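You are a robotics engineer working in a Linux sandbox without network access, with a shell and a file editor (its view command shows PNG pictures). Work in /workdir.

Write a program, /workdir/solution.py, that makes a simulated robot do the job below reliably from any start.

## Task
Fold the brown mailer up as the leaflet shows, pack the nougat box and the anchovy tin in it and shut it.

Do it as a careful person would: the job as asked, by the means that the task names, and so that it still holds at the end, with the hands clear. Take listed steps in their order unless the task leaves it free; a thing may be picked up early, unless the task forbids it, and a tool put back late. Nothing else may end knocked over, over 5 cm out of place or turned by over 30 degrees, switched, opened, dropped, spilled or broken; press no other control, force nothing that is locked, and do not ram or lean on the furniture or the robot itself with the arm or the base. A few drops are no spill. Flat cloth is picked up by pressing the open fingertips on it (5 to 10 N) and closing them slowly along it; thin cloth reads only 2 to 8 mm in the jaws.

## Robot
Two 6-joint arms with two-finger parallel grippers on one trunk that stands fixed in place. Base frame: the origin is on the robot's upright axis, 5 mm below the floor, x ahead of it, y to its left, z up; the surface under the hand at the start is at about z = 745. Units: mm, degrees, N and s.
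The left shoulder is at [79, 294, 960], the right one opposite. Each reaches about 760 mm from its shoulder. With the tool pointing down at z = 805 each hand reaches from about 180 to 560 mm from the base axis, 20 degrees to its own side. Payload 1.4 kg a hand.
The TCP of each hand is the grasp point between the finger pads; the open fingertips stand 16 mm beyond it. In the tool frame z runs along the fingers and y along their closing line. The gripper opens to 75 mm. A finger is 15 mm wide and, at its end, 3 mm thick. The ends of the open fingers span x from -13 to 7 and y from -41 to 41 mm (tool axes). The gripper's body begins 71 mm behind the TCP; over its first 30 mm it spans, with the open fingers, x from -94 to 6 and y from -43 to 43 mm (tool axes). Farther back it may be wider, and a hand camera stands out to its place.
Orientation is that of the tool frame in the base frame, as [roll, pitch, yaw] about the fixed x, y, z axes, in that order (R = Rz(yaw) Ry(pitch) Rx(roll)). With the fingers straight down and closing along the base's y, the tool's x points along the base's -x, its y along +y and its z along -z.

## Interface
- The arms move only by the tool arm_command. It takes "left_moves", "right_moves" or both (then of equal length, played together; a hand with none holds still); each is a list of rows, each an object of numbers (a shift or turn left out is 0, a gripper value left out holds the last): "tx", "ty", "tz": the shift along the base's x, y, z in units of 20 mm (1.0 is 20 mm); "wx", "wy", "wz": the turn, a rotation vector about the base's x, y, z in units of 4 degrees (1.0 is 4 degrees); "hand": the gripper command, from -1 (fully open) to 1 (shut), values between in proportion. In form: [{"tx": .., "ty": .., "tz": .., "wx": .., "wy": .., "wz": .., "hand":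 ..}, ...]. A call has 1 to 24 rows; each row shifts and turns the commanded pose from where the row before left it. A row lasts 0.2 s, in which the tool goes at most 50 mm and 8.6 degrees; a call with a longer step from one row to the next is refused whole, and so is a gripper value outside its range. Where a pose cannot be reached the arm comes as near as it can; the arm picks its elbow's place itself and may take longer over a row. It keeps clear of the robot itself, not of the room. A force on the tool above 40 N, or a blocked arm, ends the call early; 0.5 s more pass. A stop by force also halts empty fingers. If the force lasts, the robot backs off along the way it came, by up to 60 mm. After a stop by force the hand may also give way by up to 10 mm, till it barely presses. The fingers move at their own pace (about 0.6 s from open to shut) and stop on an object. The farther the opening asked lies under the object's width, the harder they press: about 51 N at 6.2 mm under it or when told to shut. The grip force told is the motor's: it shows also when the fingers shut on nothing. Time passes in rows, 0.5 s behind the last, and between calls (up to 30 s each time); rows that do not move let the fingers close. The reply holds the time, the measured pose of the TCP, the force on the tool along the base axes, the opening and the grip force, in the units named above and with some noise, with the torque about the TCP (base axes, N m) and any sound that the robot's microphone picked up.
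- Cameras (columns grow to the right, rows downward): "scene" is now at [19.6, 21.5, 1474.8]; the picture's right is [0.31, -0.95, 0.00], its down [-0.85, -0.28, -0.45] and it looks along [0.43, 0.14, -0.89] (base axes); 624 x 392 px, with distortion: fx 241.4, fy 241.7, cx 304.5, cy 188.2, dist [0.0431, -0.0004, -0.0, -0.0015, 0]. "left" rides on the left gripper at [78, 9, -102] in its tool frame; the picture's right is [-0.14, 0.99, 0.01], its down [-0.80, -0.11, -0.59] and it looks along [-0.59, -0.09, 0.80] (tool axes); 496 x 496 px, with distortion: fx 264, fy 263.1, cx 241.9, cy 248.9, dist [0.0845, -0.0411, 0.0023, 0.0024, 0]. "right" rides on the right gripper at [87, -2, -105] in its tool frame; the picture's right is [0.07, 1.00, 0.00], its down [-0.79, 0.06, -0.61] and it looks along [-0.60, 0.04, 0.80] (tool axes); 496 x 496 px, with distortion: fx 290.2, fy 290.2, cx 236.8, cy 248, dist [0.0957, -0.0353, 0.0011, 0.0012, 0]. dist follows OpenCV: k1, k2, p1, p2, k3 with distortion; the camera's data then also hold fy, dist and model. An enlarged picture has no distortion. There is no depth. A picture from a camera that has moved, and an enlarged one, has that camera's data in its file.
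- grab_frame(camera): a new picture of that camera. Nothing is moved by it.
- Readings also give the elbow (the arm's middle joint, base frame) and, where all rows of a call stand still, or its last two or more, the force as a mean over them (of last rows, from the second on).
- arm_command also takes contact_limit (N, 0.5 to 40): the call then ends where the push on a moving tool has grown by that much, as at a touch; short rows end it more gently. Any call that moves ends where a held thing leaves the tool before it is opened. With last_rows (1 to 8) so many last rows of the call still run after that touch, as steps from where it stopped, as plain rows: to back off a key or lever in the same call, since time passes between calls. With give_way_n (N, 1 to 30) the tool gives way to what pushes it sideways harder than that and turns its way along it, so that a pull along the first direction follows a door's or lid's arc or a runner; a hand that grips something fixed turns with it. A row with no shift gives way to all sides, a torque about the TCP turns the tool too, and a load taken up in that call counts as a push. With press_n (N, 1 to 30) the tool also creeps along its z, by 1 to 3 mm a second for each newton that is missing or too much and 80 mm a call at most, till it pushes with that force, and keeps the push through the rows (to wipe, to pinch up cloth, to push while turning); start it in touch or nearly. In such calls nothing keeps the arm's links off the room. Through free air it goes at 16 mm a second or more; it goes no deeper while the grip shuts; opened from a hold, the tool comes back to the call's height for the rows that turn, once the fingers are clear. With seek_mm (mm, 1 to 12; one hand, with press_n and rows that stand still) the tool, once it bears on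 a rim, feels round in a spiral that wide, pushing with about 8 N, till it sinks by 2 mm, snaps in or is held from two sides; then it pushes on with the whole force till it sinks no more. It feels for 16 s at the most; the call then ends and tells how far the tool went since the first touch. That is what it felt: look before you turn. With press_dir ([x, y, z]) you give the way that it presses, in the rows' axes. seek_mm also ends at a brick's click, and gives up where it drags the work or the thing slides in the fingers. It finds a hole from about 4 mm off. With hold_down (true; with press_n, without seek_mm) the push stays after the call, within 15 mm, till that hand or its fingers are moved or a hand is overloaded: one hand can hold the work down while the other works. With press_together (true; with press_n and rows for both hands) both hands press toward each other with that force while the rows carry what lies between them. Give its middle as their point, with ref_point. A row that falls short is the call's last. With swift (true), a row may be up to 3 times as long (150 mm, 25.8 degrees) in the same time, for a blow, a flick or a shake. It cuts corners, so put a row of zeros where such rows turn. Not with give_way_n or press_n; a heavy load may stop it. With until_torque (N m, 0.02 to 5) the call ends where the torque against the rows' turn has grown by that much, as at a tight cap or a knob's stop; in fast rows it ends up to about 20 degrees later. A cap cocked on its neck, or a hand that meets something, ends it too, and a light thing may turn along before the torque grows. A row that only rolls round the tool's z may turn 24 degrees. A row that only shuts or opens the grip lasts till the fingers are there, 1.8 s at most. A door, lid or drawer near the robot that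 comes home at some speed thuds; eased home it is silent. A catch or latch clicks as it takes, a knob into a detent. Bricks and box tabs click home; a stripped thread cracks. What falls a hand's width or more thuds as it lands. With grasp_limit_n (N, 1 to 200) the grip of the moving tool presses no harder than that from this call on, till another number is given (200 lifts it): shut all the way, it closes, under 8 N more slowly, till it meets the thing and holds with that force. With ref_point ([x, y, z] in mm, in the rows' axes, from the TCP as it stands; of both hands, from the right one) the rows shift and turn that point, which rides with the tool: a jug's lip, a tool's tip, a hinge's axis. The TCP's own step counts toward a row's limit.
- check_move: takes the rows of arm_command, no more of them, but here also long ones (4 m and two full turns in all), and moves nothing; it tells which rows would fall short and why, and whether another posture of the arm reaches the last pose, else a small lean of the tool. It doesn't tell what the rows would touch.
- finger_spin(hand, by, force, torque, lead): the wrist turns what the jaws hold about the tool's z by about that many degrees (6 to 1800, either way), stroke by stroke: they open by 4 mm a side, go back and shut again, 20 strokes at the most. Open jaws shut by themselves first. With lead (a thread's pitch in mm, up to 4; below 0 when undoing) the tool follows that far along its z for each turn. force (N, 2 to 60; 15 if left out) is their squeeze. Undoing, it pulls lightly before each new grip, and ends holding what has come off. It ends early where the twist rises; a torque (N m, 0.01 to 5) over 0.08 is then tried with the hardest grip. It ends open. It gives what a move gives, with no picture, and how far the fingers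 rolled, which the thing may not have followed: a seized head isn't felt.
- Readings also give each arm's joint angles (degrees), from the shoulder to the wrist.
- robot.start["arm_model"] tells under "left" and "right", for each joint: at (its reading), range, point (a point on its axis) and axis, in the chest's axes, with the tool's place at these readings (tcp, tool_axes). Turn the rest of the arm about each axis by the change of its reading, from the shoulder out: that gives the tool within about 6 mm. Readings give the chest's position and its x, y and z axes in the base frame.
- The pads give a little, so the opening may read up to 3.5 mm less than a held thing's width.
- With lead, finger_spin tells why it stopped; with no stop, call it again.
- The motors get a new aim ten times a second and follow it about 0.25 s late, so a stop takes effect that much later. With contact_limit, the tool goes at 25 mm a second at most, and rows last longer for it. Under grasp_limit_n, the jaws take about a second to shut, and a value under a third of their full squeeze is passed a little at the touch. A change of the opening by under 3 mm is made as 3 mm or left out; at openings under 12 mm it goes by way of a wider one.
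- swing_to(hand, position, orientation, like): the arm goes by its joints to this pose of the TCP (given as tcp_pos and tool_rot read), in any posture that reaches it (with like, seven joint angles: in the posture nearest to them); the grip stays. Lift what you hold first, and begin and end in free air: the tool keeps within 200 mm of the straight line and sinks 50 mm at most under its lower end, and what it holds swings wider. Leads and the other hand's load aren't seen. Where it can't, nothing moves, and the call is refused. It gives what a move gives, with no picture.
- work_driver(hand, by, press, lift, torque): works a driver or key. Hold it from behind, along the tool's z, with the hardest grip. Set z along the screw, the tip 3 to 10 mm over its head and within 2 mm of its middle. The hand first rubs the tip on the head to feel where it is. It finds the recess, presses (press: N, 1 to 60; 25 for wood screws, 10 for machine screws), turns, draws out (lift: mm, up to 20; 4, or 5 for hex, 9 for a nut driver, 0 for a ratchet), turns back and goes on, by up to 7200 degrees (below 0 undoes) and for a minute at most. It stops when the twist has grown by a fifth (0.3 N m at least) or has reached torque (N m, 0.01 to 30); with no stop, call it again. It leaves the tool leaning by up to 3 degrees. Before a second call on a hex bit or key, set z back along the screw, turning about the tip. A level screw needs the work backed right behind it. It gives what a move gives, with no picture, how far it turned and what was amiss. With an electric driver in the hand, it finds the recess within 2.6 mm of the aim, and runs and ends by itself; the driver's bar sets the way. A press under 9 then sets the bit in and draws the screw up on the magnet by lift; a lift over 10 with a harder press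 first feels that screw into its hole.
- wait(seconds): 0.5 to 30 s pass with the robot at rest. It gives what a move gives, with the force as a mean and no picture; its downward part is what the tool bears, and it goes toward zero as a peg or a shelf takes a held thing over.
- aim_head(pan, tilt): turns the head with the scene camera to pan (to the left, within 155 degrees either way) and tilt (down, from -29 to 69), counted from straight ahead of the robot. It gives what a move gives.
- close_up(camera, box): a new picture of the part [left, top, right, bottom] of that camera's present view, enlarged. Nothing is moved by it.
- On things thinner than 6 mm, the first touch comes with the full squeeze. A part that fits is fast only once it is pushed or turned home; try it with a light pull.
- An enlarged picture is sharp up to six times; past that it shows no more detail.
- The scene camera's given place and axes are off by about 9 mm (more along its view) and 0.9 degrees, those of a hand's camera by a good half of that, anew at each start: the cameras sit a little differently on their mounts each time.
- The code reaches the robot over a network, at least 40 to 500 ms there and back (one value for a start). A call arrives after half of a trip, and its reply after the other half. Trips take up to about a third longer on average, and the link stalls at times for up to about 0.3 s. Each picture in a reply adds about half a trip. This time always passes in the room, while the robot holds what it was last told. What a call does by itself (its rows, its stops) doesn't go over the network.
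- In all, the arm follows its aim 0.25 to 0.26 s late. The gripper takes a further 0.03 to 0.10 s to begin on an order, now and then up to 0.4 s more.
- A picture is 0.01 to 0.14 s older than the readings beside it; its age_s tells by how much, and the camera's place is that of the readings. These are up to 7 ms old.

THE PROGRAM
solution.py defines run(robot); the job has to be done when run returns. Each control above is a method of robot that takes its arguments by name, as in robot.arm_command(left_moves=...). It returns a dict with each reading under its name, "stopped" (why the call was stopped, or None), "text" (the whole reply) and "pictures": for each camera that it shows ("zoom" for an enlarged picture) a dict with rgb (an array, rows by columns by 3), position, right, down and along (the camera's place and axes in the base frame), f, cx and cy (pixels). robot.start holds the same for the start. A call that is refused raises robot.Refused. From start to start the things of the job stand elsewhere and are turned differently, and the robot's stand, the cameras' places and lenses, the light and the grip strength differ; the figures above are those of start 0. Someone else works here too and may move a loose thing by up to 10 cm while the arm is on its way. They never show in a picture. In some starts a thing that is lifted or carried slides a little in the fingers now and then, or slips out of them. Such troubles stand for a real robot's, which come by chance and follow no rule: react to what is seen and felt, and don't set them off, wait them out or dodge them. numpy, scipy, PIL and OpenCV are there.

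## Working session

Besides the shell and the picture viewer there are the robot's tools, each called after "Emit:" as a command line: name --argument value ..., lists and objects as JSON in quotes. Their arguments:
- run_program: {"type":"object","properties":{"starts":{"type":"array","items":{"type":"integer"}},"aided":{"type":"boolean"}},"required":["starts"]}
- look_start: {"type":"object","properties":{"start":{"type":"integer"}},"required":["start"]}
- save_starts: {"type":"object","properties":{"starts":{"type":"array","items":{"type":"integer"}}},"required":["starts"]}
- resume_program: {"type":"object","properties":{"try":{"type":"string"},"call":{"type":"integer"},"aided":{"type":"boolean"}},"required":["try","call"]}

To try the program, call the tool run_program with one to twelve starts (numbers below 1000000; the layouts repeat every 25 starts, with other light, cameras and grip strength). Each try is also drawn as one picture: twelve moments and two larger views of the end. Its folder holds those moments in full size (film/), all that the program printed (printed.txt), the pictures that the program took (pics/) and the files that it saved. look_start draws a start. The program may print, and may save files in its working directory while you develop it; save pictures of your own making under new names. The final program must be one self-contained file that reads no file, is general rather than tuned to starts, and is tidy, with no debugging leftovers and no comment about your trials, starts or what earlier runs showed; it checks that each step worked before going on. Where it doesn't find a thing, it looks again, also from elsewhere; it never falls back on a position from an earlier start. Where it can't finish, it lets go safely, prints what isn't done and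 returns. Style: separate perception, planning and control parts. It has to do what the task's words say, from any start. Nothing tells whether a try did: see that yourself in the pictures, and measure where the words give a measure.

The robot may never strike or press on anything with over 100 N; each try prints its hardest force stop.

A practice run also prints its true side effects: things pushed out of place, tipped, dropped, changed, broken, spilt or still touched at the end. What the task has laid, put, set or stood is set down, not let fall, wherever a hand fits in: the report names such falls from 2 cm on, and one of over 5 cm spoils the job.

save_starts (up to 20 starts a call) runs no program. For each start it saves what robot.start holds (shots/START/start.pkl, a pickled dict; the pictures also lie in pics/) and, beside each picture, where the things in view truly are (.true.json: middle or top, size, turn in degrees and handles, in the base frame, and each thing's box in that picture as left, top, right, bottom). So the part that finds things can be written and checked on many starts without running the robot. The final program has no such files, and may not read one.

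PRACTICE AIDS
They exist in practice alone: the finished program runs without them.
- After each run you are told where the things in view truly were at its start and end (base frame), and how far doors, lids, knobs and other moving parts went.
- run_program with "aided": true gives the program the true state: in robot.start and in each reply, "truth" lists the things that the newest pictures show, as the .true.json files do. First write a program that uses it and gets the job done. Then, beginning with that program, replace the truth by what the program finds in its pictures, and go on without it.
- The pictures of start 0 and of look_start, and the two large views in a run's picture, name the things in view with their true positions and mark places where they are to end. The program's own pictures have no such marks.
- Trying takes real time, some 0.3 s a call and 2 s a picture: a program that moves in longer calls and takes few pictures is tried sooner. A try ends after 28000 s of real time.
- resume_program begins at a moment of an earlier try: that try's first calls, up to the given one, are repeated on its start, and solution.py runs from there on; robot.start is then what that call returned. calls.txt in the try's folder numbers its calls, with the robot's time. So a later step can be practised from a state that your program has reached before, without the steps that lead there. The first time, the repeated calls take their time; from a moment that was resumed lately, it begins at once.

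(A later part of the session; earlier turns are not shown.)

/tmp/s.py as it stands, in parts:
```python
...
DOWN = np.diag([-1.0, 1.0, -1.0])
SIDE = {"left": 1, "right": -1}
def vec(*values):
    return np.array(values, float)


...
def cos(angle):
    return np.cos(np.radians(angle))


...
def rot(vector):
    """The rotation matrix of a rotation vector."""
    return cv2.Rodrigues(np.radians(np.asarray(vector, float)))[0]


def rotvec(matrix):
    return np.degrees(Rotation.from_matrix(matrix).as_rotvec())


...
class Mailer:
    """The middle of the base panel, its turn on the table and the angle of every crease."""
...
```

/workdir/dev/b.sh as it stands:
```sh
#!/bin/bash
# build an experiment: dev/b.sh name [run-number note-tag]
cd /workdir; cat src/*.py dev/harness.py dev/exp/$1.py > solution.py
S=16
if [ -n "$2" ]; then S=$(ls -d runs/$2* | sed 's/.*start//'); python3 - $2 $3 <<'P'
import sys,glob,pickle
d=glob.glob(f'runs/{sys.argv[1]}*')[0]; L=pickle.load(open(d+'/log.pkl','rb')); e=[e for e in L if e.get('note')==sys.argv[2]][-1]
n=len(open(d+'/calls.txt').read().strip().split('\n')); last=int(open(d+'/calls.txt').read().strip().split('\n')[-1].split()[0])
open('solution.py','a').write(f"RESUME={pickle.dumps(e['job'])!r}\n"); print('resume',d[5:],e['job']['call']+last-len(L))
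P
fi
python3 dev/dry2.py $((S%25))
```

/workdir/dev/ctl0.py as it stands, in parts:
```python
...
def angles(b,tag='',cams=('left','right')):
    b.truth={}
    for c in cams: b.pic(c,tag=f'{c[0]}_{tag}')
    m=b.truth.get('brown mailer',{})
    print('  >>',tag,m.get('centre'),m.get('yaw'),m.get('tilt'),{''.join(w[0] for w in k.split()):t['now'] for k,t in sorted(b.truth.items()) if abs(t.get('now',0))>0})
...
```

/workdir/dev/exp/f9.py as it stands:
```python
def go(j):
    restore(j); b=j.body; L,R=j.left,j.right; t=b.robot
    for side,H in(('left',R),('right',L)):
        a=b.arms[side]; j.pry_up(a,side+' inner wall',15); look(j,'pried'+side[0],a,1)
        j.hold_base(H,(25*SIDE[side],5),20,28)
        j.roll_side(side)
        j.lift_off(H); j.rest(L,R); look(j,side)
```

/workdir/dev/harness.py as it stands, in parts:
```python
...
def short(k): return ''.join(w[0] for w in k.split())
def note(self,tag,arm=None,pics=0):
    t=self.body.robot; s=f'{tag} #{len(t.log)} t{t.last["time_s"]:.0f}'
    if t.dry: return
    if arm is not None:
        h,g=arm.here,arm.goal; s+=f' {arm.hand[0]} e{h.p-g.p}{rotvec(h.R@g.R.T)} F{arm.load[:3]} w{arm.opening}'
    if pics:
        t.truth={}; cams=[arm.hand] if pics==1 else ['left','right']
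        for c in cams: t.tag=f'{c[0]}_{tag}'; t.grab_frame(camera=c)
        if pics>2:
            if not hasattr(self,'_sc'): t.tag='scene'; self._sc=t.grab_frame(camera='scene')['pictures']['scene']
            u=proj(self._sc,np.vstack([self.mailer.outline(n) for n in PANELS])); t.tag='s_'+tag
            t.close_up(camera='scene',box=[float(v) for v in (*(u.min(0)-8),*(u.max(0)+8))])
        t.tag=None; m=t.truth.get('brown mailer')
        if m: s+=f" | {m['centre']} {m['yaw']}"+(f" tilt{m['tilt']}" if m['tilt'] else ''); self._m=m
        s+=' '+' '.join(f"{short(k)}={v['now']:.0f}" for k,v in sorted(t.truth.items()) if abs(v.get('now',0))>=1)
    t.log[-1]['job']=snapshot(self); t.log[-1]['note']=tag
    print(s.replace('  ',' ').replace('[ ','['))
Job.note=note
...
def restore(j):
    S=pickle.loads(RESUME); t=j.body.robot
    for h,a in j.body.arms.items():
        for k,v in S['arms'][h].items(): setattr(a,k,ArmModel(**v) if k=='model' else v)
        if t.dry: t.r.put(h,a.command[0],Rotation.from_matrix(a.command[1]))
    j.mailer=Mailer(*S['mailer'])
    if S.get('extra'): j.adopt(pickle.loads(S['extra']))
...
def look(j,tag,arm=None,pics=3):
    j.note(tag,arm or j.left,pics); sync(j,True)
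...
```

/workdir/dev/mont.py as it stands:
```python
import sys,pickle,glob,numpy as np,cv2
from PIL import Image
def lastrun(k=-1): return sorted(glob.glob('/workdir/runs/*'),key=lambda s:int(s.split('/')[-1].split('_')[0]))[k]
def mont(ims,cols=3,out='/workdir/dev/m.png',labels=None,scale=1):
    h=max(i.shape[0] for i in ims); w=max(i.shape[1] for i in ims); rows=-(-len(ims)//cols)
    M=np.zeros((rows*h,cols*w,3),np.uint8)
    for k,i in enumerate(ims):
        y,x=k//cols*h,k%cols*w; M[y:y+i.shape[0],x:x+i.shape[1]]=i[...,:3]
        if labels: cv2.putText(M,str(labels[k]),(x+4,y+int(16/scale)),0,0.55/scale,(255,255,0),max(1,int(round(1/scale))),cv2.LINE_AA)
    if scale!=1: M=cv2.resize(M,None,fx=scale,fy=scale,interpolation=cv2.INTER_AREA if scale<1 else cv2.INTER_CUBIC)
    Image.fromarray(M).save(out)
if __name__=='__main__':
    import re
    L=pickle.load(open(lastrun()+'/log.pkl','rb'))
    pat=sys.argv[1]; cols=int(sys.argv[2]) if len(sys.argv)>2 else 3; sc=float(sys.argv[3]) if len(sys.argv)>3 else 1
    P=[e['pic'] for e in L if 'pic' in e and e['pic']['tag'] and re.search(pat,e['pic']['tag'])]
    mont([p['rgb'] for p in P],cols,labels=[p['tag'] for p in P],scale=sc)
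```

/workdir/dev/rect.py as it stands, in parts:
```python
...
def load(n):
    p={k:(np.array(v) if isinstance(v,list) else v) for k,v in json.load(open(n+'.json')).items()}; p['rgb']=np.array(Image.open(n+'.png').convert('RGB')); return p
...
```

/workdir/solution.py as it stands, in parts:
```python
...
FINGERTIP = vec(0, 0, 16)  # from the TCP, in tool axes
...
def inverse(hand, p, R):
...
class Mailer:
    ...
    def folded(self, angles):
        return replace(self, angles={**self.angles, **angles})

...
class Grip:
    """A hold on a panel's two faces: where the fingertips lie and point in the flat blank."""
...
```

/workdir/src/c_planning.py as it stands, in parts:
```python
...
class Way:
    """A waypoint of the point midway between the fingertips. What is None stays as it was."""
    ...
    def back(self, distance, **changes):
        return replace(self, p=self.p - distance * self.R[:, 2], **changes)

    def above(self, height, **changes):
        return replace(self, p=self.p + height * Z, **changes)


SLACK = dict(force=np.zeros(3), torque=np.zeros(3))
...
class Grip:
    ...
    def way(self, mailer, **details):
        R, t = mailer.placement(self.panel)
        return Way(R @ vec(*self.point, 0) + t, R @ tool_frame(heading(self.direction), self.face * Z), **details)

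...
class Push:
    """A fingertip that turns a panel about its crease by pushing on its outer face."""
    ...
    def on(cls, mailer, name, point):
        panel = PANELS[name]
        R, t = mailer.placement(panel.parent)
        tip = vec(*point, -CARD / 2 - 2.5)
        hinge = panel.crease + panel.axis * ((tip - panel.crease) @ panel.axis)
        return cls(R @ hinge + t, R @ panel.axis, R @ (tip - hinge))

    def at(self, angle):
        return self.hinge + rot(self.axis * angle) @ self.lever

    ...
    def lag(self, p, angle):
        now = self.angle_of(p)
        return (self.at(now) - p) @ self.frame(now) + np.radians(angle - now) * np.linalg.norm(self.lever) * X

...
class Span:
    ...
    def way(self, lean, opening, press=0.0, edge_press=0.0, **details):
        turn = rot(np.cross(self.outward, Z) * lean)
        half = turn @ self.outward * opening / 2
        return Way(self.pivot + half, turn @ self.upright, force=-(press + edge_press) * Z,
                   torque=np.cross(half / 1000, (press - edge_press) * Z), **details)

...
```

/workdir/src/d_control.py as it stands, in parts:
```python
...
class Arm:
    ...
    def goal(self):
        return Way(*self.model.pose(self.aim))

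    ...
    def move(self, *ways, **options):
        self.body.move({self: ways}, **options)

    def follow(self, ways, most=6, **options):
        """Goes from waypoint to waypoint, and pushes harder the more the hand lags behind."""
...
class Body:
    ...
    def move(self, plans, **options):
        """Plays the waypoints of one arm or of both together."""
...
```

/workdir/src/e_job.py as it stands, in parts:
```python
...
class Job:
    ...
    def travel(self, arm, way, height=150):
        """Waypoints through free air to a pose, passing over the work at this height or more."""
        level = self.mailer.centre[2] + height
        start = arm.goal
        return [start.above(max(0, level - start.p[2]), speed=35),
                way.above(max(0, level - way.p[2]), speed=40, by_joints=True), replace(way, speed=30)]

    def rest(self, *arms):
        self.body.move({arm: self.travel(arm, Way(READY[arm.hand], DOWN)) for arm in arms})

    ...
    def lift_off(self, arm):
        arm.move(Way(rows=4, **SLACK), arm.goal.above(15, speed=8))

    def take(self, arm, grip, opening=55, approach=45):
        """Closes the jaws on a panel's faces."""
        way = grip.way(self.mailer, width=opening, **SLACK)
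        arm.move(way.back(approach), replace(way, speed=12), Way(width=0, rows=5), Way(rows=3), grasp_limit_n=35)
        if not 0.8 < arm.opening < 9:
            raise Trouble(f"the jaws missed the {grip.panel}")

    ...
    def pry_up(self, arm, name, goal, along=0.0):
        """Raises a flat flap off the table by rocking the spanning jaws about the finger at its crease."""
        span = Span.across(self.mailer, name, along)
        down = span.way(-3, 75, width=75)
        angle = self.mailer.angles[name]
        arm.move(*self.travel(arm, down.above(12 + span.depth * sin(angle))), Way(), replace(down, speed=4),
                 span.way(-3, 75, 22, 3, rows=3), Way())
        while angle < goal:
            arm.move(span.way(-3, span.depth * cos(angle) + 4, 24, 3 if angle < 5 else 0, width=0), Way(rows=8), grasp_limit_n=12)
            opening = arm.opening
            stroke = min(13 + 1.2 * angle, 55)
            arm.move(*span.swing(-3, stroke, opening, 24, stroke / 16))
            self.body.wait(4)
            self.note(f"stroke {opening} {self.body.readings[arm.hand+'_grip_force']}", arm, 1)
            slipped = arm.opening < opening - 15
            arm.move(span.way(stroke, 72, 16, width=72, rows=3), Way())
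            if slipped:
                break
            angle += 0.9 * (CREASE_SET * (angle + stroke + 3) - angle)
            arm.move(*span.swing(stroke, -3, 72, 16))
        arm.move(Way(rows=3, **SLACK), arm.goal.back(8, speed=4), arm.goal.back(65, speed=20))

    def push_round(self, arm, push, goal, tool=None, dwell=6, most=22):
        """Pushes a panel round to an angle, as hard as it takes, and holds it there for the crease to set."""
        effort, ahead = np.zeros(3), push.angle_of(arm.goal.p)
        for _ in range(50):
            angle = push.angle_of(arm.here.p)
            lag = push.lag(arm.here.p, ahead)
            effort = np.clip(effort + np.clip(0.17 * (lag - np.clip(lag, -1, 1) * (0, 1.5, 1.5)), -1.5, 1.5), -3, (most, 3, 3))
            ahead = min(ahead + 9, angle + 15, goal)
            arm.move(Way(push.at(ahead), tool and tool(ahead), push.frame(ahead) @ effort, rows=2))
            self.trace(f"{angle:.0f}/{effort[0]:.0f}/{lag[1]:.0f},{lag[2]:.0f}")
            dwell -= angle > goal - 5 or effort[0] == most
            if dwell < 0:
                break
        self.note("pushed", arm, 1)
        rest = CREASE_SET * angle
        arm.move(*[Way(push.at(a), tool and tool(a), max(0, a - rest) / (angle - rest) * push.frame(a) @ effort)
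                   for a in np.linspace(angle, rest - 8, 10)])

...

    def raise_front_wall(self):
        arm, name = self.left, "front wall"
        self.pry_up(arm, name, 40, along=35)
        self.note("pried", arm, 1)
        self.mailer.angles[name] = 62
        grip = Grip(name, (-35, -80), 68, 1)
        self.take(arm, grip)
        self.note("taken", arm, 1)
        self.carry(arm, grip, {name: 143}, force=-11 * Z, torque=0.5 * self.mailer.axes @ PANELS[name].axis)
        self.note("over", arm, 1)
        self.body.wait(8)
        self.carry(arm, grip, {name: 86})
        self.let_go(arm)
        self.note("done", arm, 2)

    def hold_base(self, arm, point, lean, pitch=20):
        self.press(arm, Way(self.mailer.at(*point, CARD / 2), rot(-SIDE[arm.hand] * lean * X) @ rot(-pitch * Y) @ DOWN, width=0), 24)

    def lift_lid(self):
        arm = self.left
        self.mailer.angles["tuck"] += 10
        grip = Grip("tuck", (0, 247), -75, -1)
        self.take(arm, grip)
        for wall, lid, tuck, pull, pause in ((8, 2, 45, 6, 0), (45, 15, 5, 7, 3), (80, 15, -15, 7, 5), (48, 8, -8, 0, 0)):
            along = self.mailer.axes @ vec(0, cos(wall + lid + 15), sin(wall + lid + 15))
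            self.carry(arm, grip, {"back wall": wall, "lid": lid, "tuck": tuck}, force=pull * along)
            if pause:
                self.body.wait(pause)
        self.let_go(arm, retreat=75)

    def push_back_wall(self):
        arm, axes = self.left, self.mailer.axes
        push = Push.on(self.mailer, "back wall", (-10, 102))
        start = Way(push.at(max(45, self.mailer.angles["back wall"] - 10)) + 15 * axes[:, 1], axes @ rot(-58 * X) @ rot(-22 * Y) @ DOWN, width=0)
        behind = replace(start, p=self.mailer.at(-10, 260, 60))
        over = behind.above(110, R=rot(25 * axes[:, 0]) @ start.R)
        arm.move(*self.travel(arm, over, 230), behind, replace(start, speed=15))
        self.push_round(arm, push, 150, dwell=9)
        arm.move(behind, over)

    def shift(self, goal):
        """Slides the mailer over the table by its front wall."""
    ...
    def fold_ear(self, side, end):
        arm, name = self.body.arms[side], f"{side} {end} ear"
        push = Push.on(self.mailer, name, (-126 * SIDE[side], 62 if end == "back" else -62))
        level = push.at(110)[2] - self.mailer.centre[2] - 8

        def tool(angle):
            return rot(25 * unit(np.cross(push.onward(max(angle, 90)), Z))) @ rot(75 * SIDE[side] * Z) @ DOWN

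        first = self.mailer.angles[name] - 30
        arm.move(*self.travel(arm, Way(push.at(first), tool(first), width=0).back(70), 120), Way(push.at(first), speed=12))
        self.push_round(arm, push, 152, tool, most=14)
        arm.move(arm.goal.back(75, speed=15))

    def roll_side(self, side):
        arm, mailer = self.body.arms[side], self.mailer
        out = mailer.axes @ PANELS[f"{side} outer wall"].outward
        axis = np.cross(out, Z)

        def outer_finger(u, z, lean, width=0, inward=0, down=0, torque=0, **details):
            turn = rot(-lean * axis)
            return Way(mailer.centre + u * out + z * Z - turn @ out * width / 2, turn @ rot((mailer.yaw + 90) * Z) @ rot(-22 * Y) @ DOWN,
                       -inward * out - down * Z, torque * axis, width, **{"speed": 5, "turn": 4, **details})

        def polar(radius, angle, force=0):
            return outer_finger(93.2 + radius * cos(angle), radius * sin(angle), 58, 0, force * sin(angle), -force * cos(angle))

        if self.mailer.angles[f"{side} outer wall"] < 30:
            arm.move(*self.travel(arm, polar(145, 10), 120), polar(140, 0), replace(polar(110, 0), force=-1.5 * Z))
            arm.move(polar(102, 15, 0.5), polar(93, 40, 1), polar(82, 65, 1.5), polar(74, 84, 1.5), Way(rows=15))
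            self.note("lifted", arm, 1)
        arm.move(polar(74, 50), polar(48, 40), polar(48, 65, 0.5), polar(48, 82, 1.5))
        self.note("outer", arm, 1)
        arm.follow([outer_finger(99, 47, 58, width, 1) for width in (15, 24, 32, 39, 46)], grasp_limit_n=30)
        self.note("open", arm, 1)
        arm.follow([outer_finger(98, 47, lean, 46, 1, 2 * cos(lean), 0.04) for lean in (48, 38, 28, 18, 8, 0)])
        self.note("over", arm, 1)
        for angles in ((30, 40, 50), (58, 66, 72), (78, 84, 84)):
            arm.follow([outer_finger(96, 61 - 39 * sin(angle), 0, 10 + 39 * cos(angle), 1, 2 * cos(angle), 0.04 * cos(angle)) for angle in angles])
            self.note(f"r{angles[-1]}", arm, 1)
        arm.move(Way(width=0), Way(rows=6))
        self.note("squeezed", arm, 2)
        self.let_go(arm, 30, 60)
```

Emit:
resume_program --try "038_start16" --call 316 --aided true

```text
start 16: the program ran to its end; ended at 723 s after 116 calls; force stops 0; side effects: none; picture: runs/040_start16/film.png
truly, at the start (base frame, mm): brown mailer middle [385.0, -4.0, 736.0], turned -90.0 degrees; nougat box middle [308.0, -323.0, 743.0], turned 109.0 degrees; brown mailer inside top [389.0, -4.0, 738.0], turned -90.0 degrees; anchovy tin middle [465.0, 285.0, 745.0], turned 5.0 degrees; brown mailer right wall top middle [386.0, -162.0, 736.0], turned to -0.0 degrees (shut 90.0, open 0.0); brown mailer right inner wall middle [386.0, -195.0, 736.0], turned to 0.0 degrees (shut 90.0, open 0.0); brown mailer right outer wall middle [385.0, -128.0, 736.0], turned to -0.0 degrees (shut 90.0, open 0.0); brown mailer right front ear middle [302.0, -118.0, 736.0], turned to -0.0 degrees (shut 90.0, open 0.0); brown mailer right back ear middle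 [468.0, -117.0, 736.0], turned to -0.0 degrees (shut 90.0, open 0.0); brown mailer front wall middle [300.0, -5.0, 736.0], turned to 0.0 degrees (shut 90.0, open 0.0); brown mailer back wall middle [469.0, -4.0, 736.0], turned to -0.0 degrees (shut 90.0, open 0.0); brown mailer right lid wing middle [553.0, -108.0, 736.0], turned to 0.0 degrees (shut 90.0, open 0.0); steel barrel middle [381.0, 660.0, 782.0], turned -66.0 degrees; brown mailer lid middle [552.0, -3.0, 736.0], turned to -0.0 degrees (shut 90.0, open 0.0); mailer leaflet middle [501.0, -462.0, 867.0], turned -118.0 degrees; brown mailer left front ear middle [301.0, 109.0, 736.0], turned to -0.0 degrees (shut 90.0, open 0.0)
truly, at the end (base frame, mm): brown mailer middle [409.0, 36.0, 736.0], turned -89.0 degrees; nougat box middle [308.0, -323.0, 743.0], turned 109.0 degrees; brown mailer inside top [413.0, 36.0, 738.0], turned -89.0 degrees; anchovy tin middle [476.0, 449.0, 745.0], turned 0.0 degrees; brown mailer right wall top middle [410.0, -91.0, 790.0], turned to 26.5 degrees (shut 90.0, open 0.0); brown mailer right inner wall middle [410.0, -66.0, 809.0], turned to 66.2 degrees (shut 90.0, open 0.0); brown mailer right front ear middle [368.0, -55.0, 772.0], turned to 87.5 degrees (shut 90.0, open 0.0); brown mailer left wall top middle [407.0, 170.0, 786.0], turned to 29.1 degrees (shut 90.0, open 0.0); brown mailer left inner wall middle [407.0, 147.0, 807.0], turned to 65.7 degrees (shut 90.0, open 0.0); brown mailer right outer wall middle [410.0, -74.0, 762.0], turned to 56.4 degrees (shut 90.0, open 0.0); brown mailer left front ear middle [366.0, 126.0, 772.0], turned to 89.2 degrees (shut 90.0, open 0.0); brown mailer right back ear middle [452.0, -54.0, 772.0], turned to 87.4 degrees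 (shut 90.0, open 0.0); brown mailer left outer wall middle [407.0, 150.0, 759.0], turned to 49.0 degrees (shut 90.0, open 0.0); brown mailer right lid wing middle [527.0, -67.0, 825.0], turned to 0.0 degrees (shut 90.0, open 0.0); mailer leaflet middle [501.0, -462.0, 867.0], turned -118.0 degrees; brown mailer left back ear middle [449.0, 127.0, 772.0], turned to 88.5 degrees (shut 90.0, open 0.0)
truly, parts that move: brown mailer right wall top turns from 90 (shut) to 0 (open) degrees: -0 at the start, -0.4 to 60.5 on the way, 26.5 at the end; brown mailer right inner wall turns from 90 (shut) to 0 (open) degrees: 0 at the start, -0.6 to 116.6 on the way, 66.2 at the end; brown mailer right outer wall turns from 90 (shut) to 0 (open) degrees: -0 at the start, -0.1 to 98.2 on the way, 56.4 at the end; brown mailer right front ear turns from 90 (shut) to 0 (open) degrees: -0 at the start, -0 to 120.5 on the way, 87.5 at the end; brown mailer right back ear turns from 90 (shut) to 0 (open) degrees: -0 at the start, -0 to 118.4 on the way, 87.4 at the end; brown mailer front wall turns from 90 (shut) to 0 (open) degrees: 0 at the start, 0 to 78 on the way, 69.7 at the end; brown mailer back wall turns from 90 (shut) to 0 (open) degrees: -0 at the start, -0 to 71.1 on the way, 69.8 at the end; brown mailer right lid wing turns from 90 (shut) to 0 (open) degrees: 0 at the start, 0 to 0 on the way, 0 at the end
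```

```bash
cd /workdir && cat $(ls -d runs/*|tail -1)/out.txt | grep -v stroke; python3 dev/mont.py '^s_|^l_(over|r50|r72|squeezed)' 7 0.55
```

```text
priedl #14 t560 l e[9. 2.4 3.6][-0.1 -1.5 -0.4] F[0. 0. 0.] w72.0 | [408.0, 39.0, 736.0] -89.0 bw=70 fw=78 lbe=89 lfe=90 liw=8 lwt=-2 l=-33 rfe=90
lifted #20 t583 l e[-2.3 -0.8 4.2][-0.6 0.2 -0.5] F[0. -1.5 0.2] w0.0 | [408.0, 39.0, 736.0] -89.0 bw=70 fw=78 lfe=90 liw=15 low=83 lwt=5 l=-33 rbe=88 rfe=90
outer #22 t588 l e[0.9 -1.3 8.9][-0.9 -0.7 -0.5] F[0. -1.5 0.2] w0.0 | [408.0, 39.0, 736.0] -89.0 bw=70 fw=78 lbe=89 lfe=90 liw=12 low=88 l=-33 rbe=88 rfe=90
open #28 t594 l e[-1.1 1.9 -0.8][0.5 0.2 0.2] F[0.1 -2.8 -0.8] w45.9 | [408.0, 39.0, 736.0] -89.0 bw=70 fw=78 lbe=104 lfe=115 liw=18 low=95 lwt=9 l=-33 rbe=88 rfe=90
over #35 t601 l e[0.8 -5.5 2.8][-1.8 0.1 -0.8] F[0. -0.6 -4.2] w45.9 | [408.0, 39.0, 736.0] -89.0 bw=71 fw=74 lbe=114 lfe=114 liw=51 low=96 lwt=56 l=-33 rbe=88 rfe=90
r50 #39 t605 l e[1.5 -1.  9.5][-0.2 -0.4 0. ] F[-0.1 0.3 -3.4] w35.0 | [408.0, 39.0, 736.0] -89.0 bw=70 fw=74 lfe=102 liw=84 low=94 lwt=45 l=-33 rbe=88 rfe=90
r72 #43 t608 l e[1.6 -2.4 13.7][-0.3 -0.3 -0. ] F[-0.3 -0.9 -4.9] w25.5 | [408.0, 39.0, 736.0] -89.0 bw=70 fw=73 lfe=95 liw=108 low=92 lwt=36 l=-33 rbe=88 rfe=90
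r84 #47 t611 l e[1.9 -3.4 15.6][-1. -0.4 0.3] F[-0.4 -0. -4.7] w23.8 | [408.0, 39.0, 736.0] -89.0 bw=70 fw=73 lfe=89 liw=112 low=89 lwt=34 l=-33 rbe=88 rfe=90
squeezed #49 t613 l e[1.9 -3.4 15.6][-1. -0.4 0.3] F[-0.4 -0. -4.7] w23.5 | [408.0, 39.0, 736.0] -89.0 bw=71 fw=74 lbe=89 lfe=89 liw=113 low=89 lwt=34 l=-33 rbe=88 rfe=90
left #54 t622 l e[1.3 1.2 2.3][0.2 -0.1 0.3] F[0. 0. 0.] w31.1 | [409.0, 40.0, 736.0] -89.0 lbe=89 lfe=89 liw=66 low=55 lwt=29 rbe=88 rfe=90
priedr #72 t658 r e[6. -0. 1.][0.3 -0.9 0. ] F[0. 0. 0.] w72.0 | [408.0, 36.0, 736.0] -89.0 bw=71 fw=74 lfe=89 lwt=29 l=-33 rbe=88 rfe=90 riw=9
lifted #79 t682 r e[-0.2 2.  3.5][0.7 -0.3 0.8] F[-0.  1.5 0.2] w0.0 | [409.0, 36.0, 736.0] -89.0 bw=70 fw=74 lbe=85 lfe=89 liw=83 low=46 lwt=35 rbe=88 rfe=90 riw=14 row=84 rwt=4
outer #81 t688 r e[4.4 1.8 10.1][1.4 -1.8 0.5] F[-0.  1.5 0.2] w0.0 | [409.0, 36.0, 736.0] -89.0 bw=70 fw=74 lbe=86 lfe=89 liw=83 low=45 lwt=35 rbe=88 rfe=90 riw=11 row=87
open #87 t693 r e[0.1 -0.8 -1.2][-0.3 0.2 -0.1] F[-0.6 2.3 -0. ] w45.9 | [409.0, 36.0, 736.0] -89.0 bw=70 fw=73 lbe=86 lfe=89 liw=83 low=45 lwt=35 rbe=107 rfe=110 riw=16 row=96 rwt=8
over #94 t700 r e[2.2 6.7 3.9][1.8 -0.5 0.4] F[-0.1 -0.1 -4.2] w45.9 | [409.0, 36.0, 736.0] -89.0 bw=70 fw=72 lbe=87 lfe=89 liw=83 low=45 lwt=35 rbe=118 rfe=119 riw=56 row=98 rwt=52
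r50 #98 t704 r e[3.6 7.6 17.6][1.7 -1.1 0.4] F[-0.8 -1.7 -4.5] w36.7 | [409.0, 36.0, 736.0] -89.0 bw=70 fw=70 lbe=88 lfe=89 liw=83 low=45 lwt=35 rbe=114 rfe=115 riw=80 row=97 rwt=34
r72 #102 t708 r e[3.2 2.4 20.5][0.7 -0.8 0.1] F[-1.1 -1.6 -5.1] w23.8 | [409.0, 36.0, 736.0] -89.0 bw=70 fw=69 lbe=88 lfe=89 liw=83 low=45 lwt=35 rbe=93 rfe=93 riw=114 row=91 rwt=27
r84 #106 t712 r e[3.5 5.4 22.6][1.7 -1.1 -0.2] F[-1.1 -0.6 -4.7] w22.4 | [409.0, 36.0, 736.0] -89.0 bw=70 fw=70 lbe=89 lfe=89 liw=83 low=45 lwt=35 rbe=89 rfe=89 riw=114 row=90 rwt=30
squeezed #108 t714 r e[3.5 5.2 22.6][1.7 -1.1 -0.2] F[-1.1 -0.6 -4.7] w22.4 | [409.0, 36.0, 736.0] -89.0 bw=70 fw=70 lbe=89 lfe=89 liw=83 low=45 lwt=35 rbe=89 rfe=89 riw=114 row=90 rwt=30
right #113 t722 l e[2.2 0.5 6.1][0.1 -0.7 0.5] F[0. 0. 0.] w0.3 | [409.0, 36.0, 736.0] -89.0 lbe=88 lfe=89 liw=66 low=49 lwt=29 rbe=87 rfe=88 riw=66 row=56 rwt=26
```

View /workdir/dev/m.png

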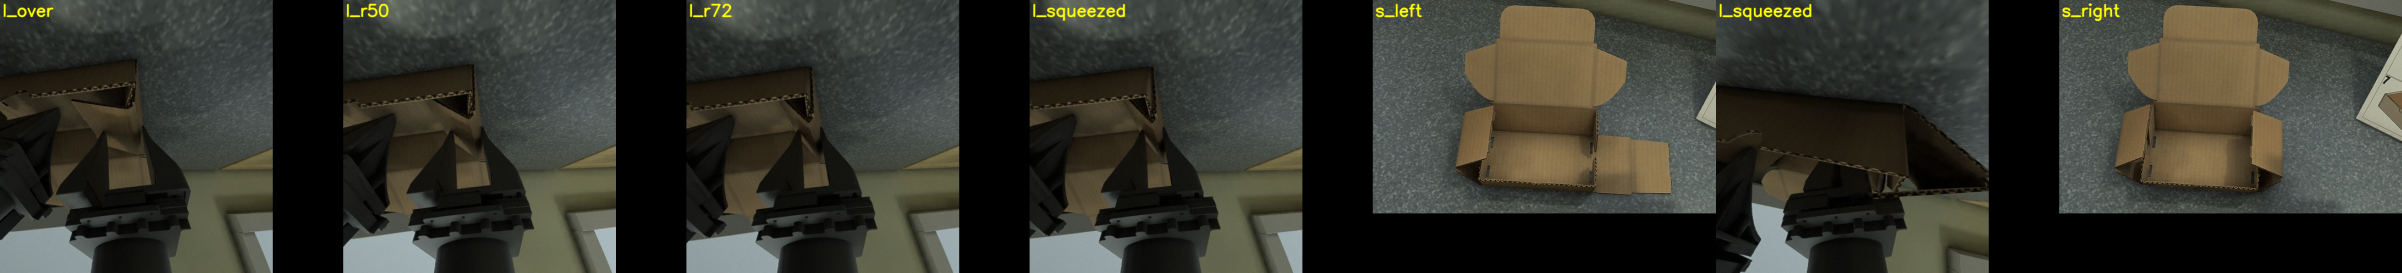

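```bash
cd /workdir && python3 - <<'P'
s=open('src/e_job.py').read()
a=s.index('    def raise_front_wall'); b=s.index('    def hold_base')
s=s[:a]+'''    def push_front_wall(self):
        arm, axes = self.right, self.mailer.axes
        push = Push.on(self.mailer, "front wall", (-30, -102))

        def tool(angle):
            return axes @ rot(np.interp(angle, (60, 150), (58, 28)) * X) @ rot(-22 * Y) @ DOWN

        outside = Way(self.mailer.at(-30, -135, 0), tool(0), width=0)
        arm.move(*self.travel(arm, outside.above(25), 120), replace(outside, speed=5),
                 Way(self.mailer.at(-30, -104, 0), force=-1.5 * Z, speed=5), Way(push.at(15), speed=4, **SLACK))
        self.push_round(arm, push, 162, tool, most=14)
        arm.move(arm.goal.back(60))

'''+s[b:]
s=s.replace('push, 150, dwell=9','push, 162, dwell=7, most=17')
s=s.replace("""ahead = min(ahead + 9, angle + 15, goal)""","""ahead = min(ahead + 12, angle + 20, goal)""")
s=s.replace('62 if end == "back" else -62','60 if end == "back" else -60').replace("push, 152, tool, most=14","push, 146, tool, dwell=5, most=6").replace("        level = push.at(110)[2] - self.mailer.centre[2] - 8\n","")
s=s.replace("self.take(arm, grip)\n        for wall","arm.move(*self.travel(arm, grip.way(self.mailer).back(45), 70))\n        self.take(arm, grip, 45)\n        for wall").replace("(8, 2, 45, 6, 0)","(8, 2, 33, 6, 0)")
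a=s.index('        arm.follow([outer_finger(99'); b=s.index('        arm.move(Way(width=0), Way(rows=6))')
s=s[:a]+'''        arm.follow([outer_finger(104, 47, 58, width, 1) for width in (15, 24, 32, 39, 46)], grasp_limit_n=30)
        self.note("open", arm, 1)
        arm.follow([outer_finger(101, 47, lean, 46, 0, 2 * cos(lean), 0.04) for lean in (48, 38, 28, 18, 8, 0)])
        self.note("over", arm, 1)
        arm.follow([outer_finger(98, z, 0, 46, 0.5, 3, 0.04) for z in (40, 33, 26, 22)])
        self.note("down", arm, 1)
        arm.follow([outer_finger(96, 20, 0, width, 1, 3) for width in (38, 30, 22, 15)])
        self.note("shut", arm, 1)
'''+s[b:]
s=s.replace('self.trace(f"{angle:.0f}/{effort[0]:.0f}/{lag[1]:.0f},{lag[2]:.0f}")','angle > 125 and self.trace(f"{angle:.0f}/{effort[0]:.0f}")')
open('src/e_job.py','w').write(s)
s=open('dev/harness.py').read()
s=s.replace("""        s+=' '+' '.join(f"{short(k)}={v['now']:.0f}" for k,v in sorted(t.truth.items()) if abs(v.get('now',0))>=1)""",
"""        S=self.__dict__.setdefault('_seen',{}); new={k:v['now'] for k,v in sorted(t.truth.items()) if 'now' in v and abs(v['now']-S.get(k,0))>=1.5}; S.update(new)
        s+=' '+' '.join(f"{short(k)}={v:.0f}" for k,v in new.items())""").replace("""f" | {m['centre']} {m['yaw']}\"""","""' | %d %d %d'%(*m['centre'][:2],m['yaw'])""").replace("e{h.p-g.p}{rotvec(h.R@g.R.T)} F{arm.load[:3]}","e{(h.p-g.p).round().astype(int)} F{arm.load[:3].round().astype(int)}")
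open('dev/harness.py','w').write(s)
open('dev/exp/g1.py','w').write('''def go(j):
    restore(j); b=j.body; L,R=j.left,j.right; t=b.robot
    j.pry_up(L,'front wall',15,along=35); look(j,'priedf',L,1)
    j.hold_base(L,(-30,38),35); j.push_front_wall(); j.lift_off(L); j.rest(L,R); look(j,'front')
    j.pry_up(L,'tuck',26); look(j,'priedt',L,1)
    j.hold_base(R,(-20,-10),12); j.lift_lid(); look(j,'up',L,2); j.push_back_wall(); j.lift_off(R); j.rest(R); j.mailer.angles.update({'back wall':88,'front wall':88}); look(j,'back')
    j.shift(Mailer(vec(405,40,736.3),-90)); j.rest(L); look(j,'B')
    for side,H in(('left',R),('right',L)):
        j.hold_base(H,(0,5),20,28)
        for end in('front','back'):
            j.fold_ear(side,end); look(j,side[0]+end[0],b.arms[side],1)
        j.lift_off(H); j.rest(L,R)
    look(j,'ears')
    for side,H in(('left',R),('right',L)):
        a=b.arms[side]; j.pry_up(a,side+' inner wall',15); look(j,'pried'+side[0],a,1)
        j.hold_base(H,(25*SIDE[side],5),20,28)
        j.roll_side(side)
        j.lift_off(H); j.rest(L,R); look(j,side)
''')
P
dev/b.sh g1 025 station
```

```text
resume 025_start16 23
EXC Trouble('the left hand cannot reach [432. 379. 806.]') ["go:j.hold_base(R,(-20,-10),12); j.lift_lid(); look(j,'up',L,2);", 'lift_lid:arm.move(*self.travel(arm, grip.way(self.mailer).back(45), 7']
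dry done
```

```bash
cd /workdir && sed -i 's/Grip("tuck", (0, 247), -75, -1)/Grip("tuck", (0, 247), -60, -1)/' src/e_job.py && dev/b.sh g1 025 station
```

```text
resume 025_start16 23
EXC Trouble('the left hand cannot reach [420. 377. 806.]') ["go:j.hold_base(R,(-20,-10),12); j.lift_lid(); look(j,'up',L,2);", 'lift_lid:arm.move(*self.travel(arm, grip.way(self.mailer).back(45), 7']
dry done
```

```bash
cd /workdir && python3 - <<'P'
from solution import *
for c,yaw in(((393,92),-10),((405,40),0),((405,90),0),((405,40),-20)):
 for d in (-75,-60,-50):
  for a in (0,38):
    m=Mailer(vec(*c,736),yaw).folded({'tuck':a+10*(a==0)}); w=Grip('tuck',(0,247),d,-1).way(m).back(45)
    if a: print(c,yaw,d,w.p,inverse('left',w.p-w.R@FINGERTIP,w.R))
P
```

```text
(393, 92) -10 -75 [429.4 365.3 779.6] [ 28.5  62.1  70.3  72.  -49.2 -42.5]
(393, 92) -10 -60 [418.1 363.7 776.8] [ 32.7  49.5  97.   43.7 -57.2 -33.4]
(393, 92) -10 -50 [411.1 361.3 774. ] [ 35.2  43.3 113.3  20.5 -61.8 -23.3]
(405, 40) 0 -75 [393.4 315.5 779.6] [ 26.4  44.3 105.3  40.5 -52.8 -24.1]
(405, 40) 0 -60 [382.5 311.9 776.8] [ 29.7  34.4 128.9   6.5 -57.2  -9.2]
(405, 40) 0 -50 [376.1 308.4 774. ] [ 31.2  32.2 143.6 -22.5 -58.1   4. ]
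(405, 90) 0 -75 [393.4 365.5 779.6] [ 33.   50.3  93.9  54.2 -51.2 -34.5]
(405, 90) 0 -60 [382.5 361.9 776.8] [ 37.1  39.6 117.3  24.4 -57.8 -22.9]
(405, 90) 0 -50 [376.1 358.4 774. ] [ 39.3  35.2 132.4  -1.2 -61.  -11.2]
(405, 40) -20 -75 [488.3 302.8 779.6] [ 16.8  77.5  38.6  86.6 -49.9 -40.1]
(405, 40) -20 -60 [476.9 303.2 776.8] [ 20.4  57.5  80.2  48.9 -57.5 -29.1]
(405, 40) -20 -50 [469.6 302.1 774. ] [ 22.4  49.5 100.1  22.2 -61.5 -17.4]
```

```bash
cd /workdir && python3 - <<'P'
s=open('src/e_job.py').read()
s=s.replace("arm.goal.back(65, speed=20))\n","arm.goal.back(65, speed=20))\n        self.mailer.angles[name] = angle\n")
open('src/e_job.py','w').write(s)
P
dev/b.sh g1 025 station
```

```text
resume 025_start16 23
EXC Trouble('the left hand cannot reach [420. 377. 806.]') ["go:j.hold_base(R,(-20,-10),12); j.lift_lid(); look(j,'up',L,2);", 'lift_lid:arm.move(*self.travel(arm, grip.way(self.mailer).back(45), 7']
dry done
```

Emit:
resume_program --try "025_start16" --call 23 --aided true

```text
start 16: the program ran to its end; ended at 651 s after 364 calls; force stops 0; side effects: none; picture: runs/041_start16/film.png
truly, at the start (base frame, mm): brown mailer middle [385.0, -4.0, 736.0], turned -90.0 degrees; nougat box middle [308.0, -323.0, 743.0], turned 109.0 degrees; brown mailer inside top [389.0, -4.0, 738.0], turned -90.0 degrees; anchovy tin middle [465.0, 285.0, 745.0], turned 5.0 degrees; brown mailer right wall top middle [386.0, -162.0, 736.0], turned to -0.0 degrees (shut 90.0, open 0.0); brown mailer right inner wall middle [386.0, -195.0, 736.0], turned to 0.0 degrees (shut 90.0, open 0.0); brown mailer right outer wall middle [385.0, -128.0, 736.0], turned to -0.0 degrees (shut 90.0, open 0.0); brown mailer right front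 ear middle [302.0, -118.0, 736.0], turned to -0.0 degrees (shut 90.0, open 0.0); brown mailer right back ear middle [468.0, -117.0, 736.0], turned to -0.0 degrees (shut 90.0, open 0.0); brown mailer front wall middle [300.0, -5.0, 736.0], turned to 0.0 degrees (shut 90.0, open 0.0); brown mailer back wall middle [469.0, -4.0, 736.0], turned to -0.0 degrees (shut 90.0, open 0.0); brown mailer right lid wing middle [553.0, -108.0, 736.0], turned to 0.0 degrees (shut 90.0, open 0.0); steel barrel middle [381.0, 660.0, 782.0], turned -66.0 degrees; brown mailer lid middle [552.0, -3.0, 736.0], turned to -0.0 degrees (shut 90.0, open 0.0); mailer leaflet middle [501.0, -462.0, 867.0], turned -118.0 degrees; brown mailer left front ear middle [301.0, 109.0, 736.0], turned to -0.0 degrees (shut 90.0, open 0.0)
truly, at the end (base frame, mm): brown mailer middle [409.0, 40.0, 736.0], turned -89.0 degrees; nougat box middle [308.0, -323.0, 743.0], turned 109.0 degrees; brown mailer inside top [413.0, 40.0, 738.0], turned -89.0 degrees; anchovy tin middle [485.0, 441.0, 745.0], turned 0.0 degrees; brown mailer right wall top middle [410.0, -91.0, 788.0], turned to 35.2 degrees (shut 90.0, open 0.0); brown mailer right inner wall middle [410.0, -64.0, 803.0], turned to 68.8 degrees (shut 90.0, open 0.0); brown mailer left inner wall middle [407.0, 231.0, 736.0], turned to -0.3 degrees (shut 90.0, open 0.0); brown mailer right front ear middle [377.0, -52.0, 767.0], turned to 87.1 degrees (shut 90.0, open 0.0); brown mailer right outer wall middle [410.0, -72.0, 760.0], turned to 51.9 degrees (shut 90.0, open 0.0); brown mailer left wall top middle [407.0, 198.0, 736.0], turned to 0.2 degrees (shut 90.0, open 0.0); brown mailer left front ear middle [376.0, 131.0, 767.0], turned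 to 87.5 degrees (shut 90.0, open 0.0); brown mailer right back ear middle [446.0, -52.0, 769.0], turned to 83.4 degrees (shut 90.0, open 0.0); brown mailer left outer wall middle [408.0, 164.0, 736.0], turned to 0.0 degrees (shut 90.0, open 0.0); brown mailer right lid wing middle [519.0, -63.0, 826.0], turned to -1.4 degrees (shut 90.0, open 0.0); brown mailer left back ear middle [444.0, 135.0, 769.0], turned to 77.0 degrees (shut 90.0, open 0.0); mailer leaflet middle [501.0, -462.0, 867.0], turned -118.0 degrees
truly, parts that move: brown mailer right wall top turns from 90 (shut) to 0 (open) degrees: -0 at the start, -0.3 to 68.9 on the way, 35.2 at the end; brown mailer right inner wall turns from 90 (shut) to 0 (open) degrees: 0 at the start, -0.3 to 122.4 on the way, 68.8 at the end; brown mailer right outer wall turns from 90 (shut) to 0 (open) degrees: -0 at the start, -0.1 to 90.7 on the way, 51.9 at the end; brown mailer right front ear turns from 90 (shut) to 0 (open) degrees: -0 at the start, -71.4 to 147.5 on the way, 87.1 at the end; brown mailer right back ear turns from 90 (shut) to 0 (open) degrees: -0 at the start, -68.7 to 142.6 on the way, 83.4 at the end; brown mailer front wall turns from 90 (shut) to 0 (open) degrees: 0 at the start, 0 to 158.9 on the way, 86.3 at the end; brown mailer back wall turns from 90 (shut) to 0 (open) degrees: -0 at the start, -0.1 to 158.2 on the way, 79.3 at the end; brown mailer right lid wing turns from 90 (shut) to 0 (open) degrees: 0 at the start, -1.6 to 0.1 on the way, -1.4 at the end
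```

```bash
cd /workdir && cat $(ls -d runs/*|tail -1)/out.txt | grep -v stroke; python3 dev/mont.py '^s_' 6 0.55
```

```text
priedf #15 t94 l e[4 -4 1] F[0 0 0] w72.0 | 393 91 -9 fw=12
134/3 141/4 146/5 151/7 153/8 158/8 161/9 161/9 161/9 161/9 161/9 161/9 pushed #42 t132 r e[2 1 1] F[-2 3 -9] w0.0 | 394 90 -9 fw=159 lfe=-71 rfe=-71
front #47 t143 l e[1 -1 2] F[0 0 0] w0.0 | 394 89 -9 fw=94 lfe=-39
priedt #71 t195 l e[6 0 3] F[0 0 0] w71.7 | 394 93 -9 tf=21
up #82 t231 l e[0 2 0] F[0 0 0] w40.3 | 395 96 -9 bw=44 fw=90 rfe=-39 tf=-1
134/10 145/11 150/13 152/14 154/15 155/16 157/17 157/17 157/17 158/17 159/17 160/17 161/17 163/17 167/16 pushed #110 t262 l e[1 6 -6] F[-3 -9 -14] w0.0 | 395 96 -9 bw=158 lbe=-69 l=-79 rbe=-69 tf=-3
back #115 t274 l e[4 1 3] F[0 0 0] w0.0 | 395 96 -9 bw=87 lbe=-35 l=-44 rbe=-35
B #123 t295 l e[2 0 3] F[0 0 0] w40.0 | 408 38 -89 
129/2 139/2 146/2 147/1 147/1 147/1 147/1 147/1 pushed #154 t332 l e[-1 1 1] F[-1 0 0] w0.0 | 408 38 -89 bw=80 fw=88 lbe=-32 lfe=148
lf #157 t336 l e[7 1 1] F[0 0 0] w0.0 | 408 38 -89 lfe=88
129/1 143/1 148/1 146/1 146/1 146/1 146/1 pushed #182 t364 l e[1 1 0] F[1 -1 0] w0.0 | 408 38 -90 lbe=146
lb #185 t368 l e[5 0 -1] F[0 0 0] w0.0 | 408 38 -90 lbe=85
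136/1 145/1 146/1 146/1 146/1 146/1 146/1 pushed #215 t410 r e[0 0 2] F[-1 0 0] w0.0 | 408 38 -90 rfe=148
rf #218 t414 r e[6 1 1] F[0 0 0] w0.0 | 408 38 -90 rfe=87
128/1 140/1 145/1 145/1 145/1 147/1 148/1 148/0 pushed #244 t443 r e[2 0 0] F[1 0 0] w0.0 | 408 39 -89 rbe=143 rlw=-2
rb #247 t447 r e[3 0 -1] F[0 0 0] w0.0 | 408 39 -89 rbe=83
ears #250 t454 l e[2 0 4] F[0 0 0] w0.0 | 409 38 -89 
priedl #267 t490 l e[8 0 1] F[0 0 0] w72.0 | 409 42 -89 liw=-0 lwt=1
lifted #273 t513 l e[-3 -5 1] F[0 -1 0] w0.3 | 409 43 -89 
outer #275 t519 l e[-7 -5 1] F[0 -1 0] w0.3 | 409 43 -89 
open #281 t524 l e[0 -1 0] F[0 0 0] w46.5 | 409 43 -89 
over #288 t531 l e[1 -4 -1] F[0 0 -1] w46.5 | 409 43 -89 
down #293 t535 l e[1 0 -1] F[1 -1 -2] w46.5 | 409 43 -89 
shut #298 t540 l e[0 -2 -3] F[1 0 -2] w15.1 | 409 43 -89 lbe=80 lfe=91
squeezed #300 t543 l e[0 1 -2] F[1 0 -2] w2.2 | 409 43 -89 lbe=83 lfe=94
left #305 t551 l e[0 -1 2] F[0 0 0] w30.0 | 409 43 -89 lbe=77 lfe=88
priedr #322 t588 r e[6 1 1] F[0 0 0] w71.4 | 409 40 -89 riw=9 rwt=0
lifted #329 t612 r e[1 2 4] F[0 1 0] w0.0 | 409 40 -89 rbe=88 rfe=89 riw=13 row=84 rwt=4
outer #331 t617 r e[3 5 11] F[0 1 0] w0.0 | 409 40 -89 rbe=89 riw=11 row=89 rwt=-0
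open #337 t623 r e[1 -2 -1] F[-1 2 0] w45.4 | 409 40 -89 rbe=91 rfe=95 riw=19 rwt=11
over #344 t630 r e[2 5 1] F[-1 0 -3] w45.6 | 409 40 -89 fw=86 rbe=97 rfe=90 riw=51 rwt=66
down #349 t634 r e[-2 0 -3] F[0 0 -3] w45.6 | 409 40 -89 rbe=90 riw=85 rwt=61
shut #354 t639 r e[0 3 -2] F[0 1 -2] w17.1 | 409 40 -89 riw=115 rwt=55
squeezed #356 t642 r e[-1 0 -3] F[0 1 -2] w8.4 | 409 40 -89 riw=122 rwt=57
right #361 t651 l e[1 -2 0] F[0 0 0] w0.0 | 409 40 -89 rbe=83 rfe=87 riw=69 row=52 rwt=35
```

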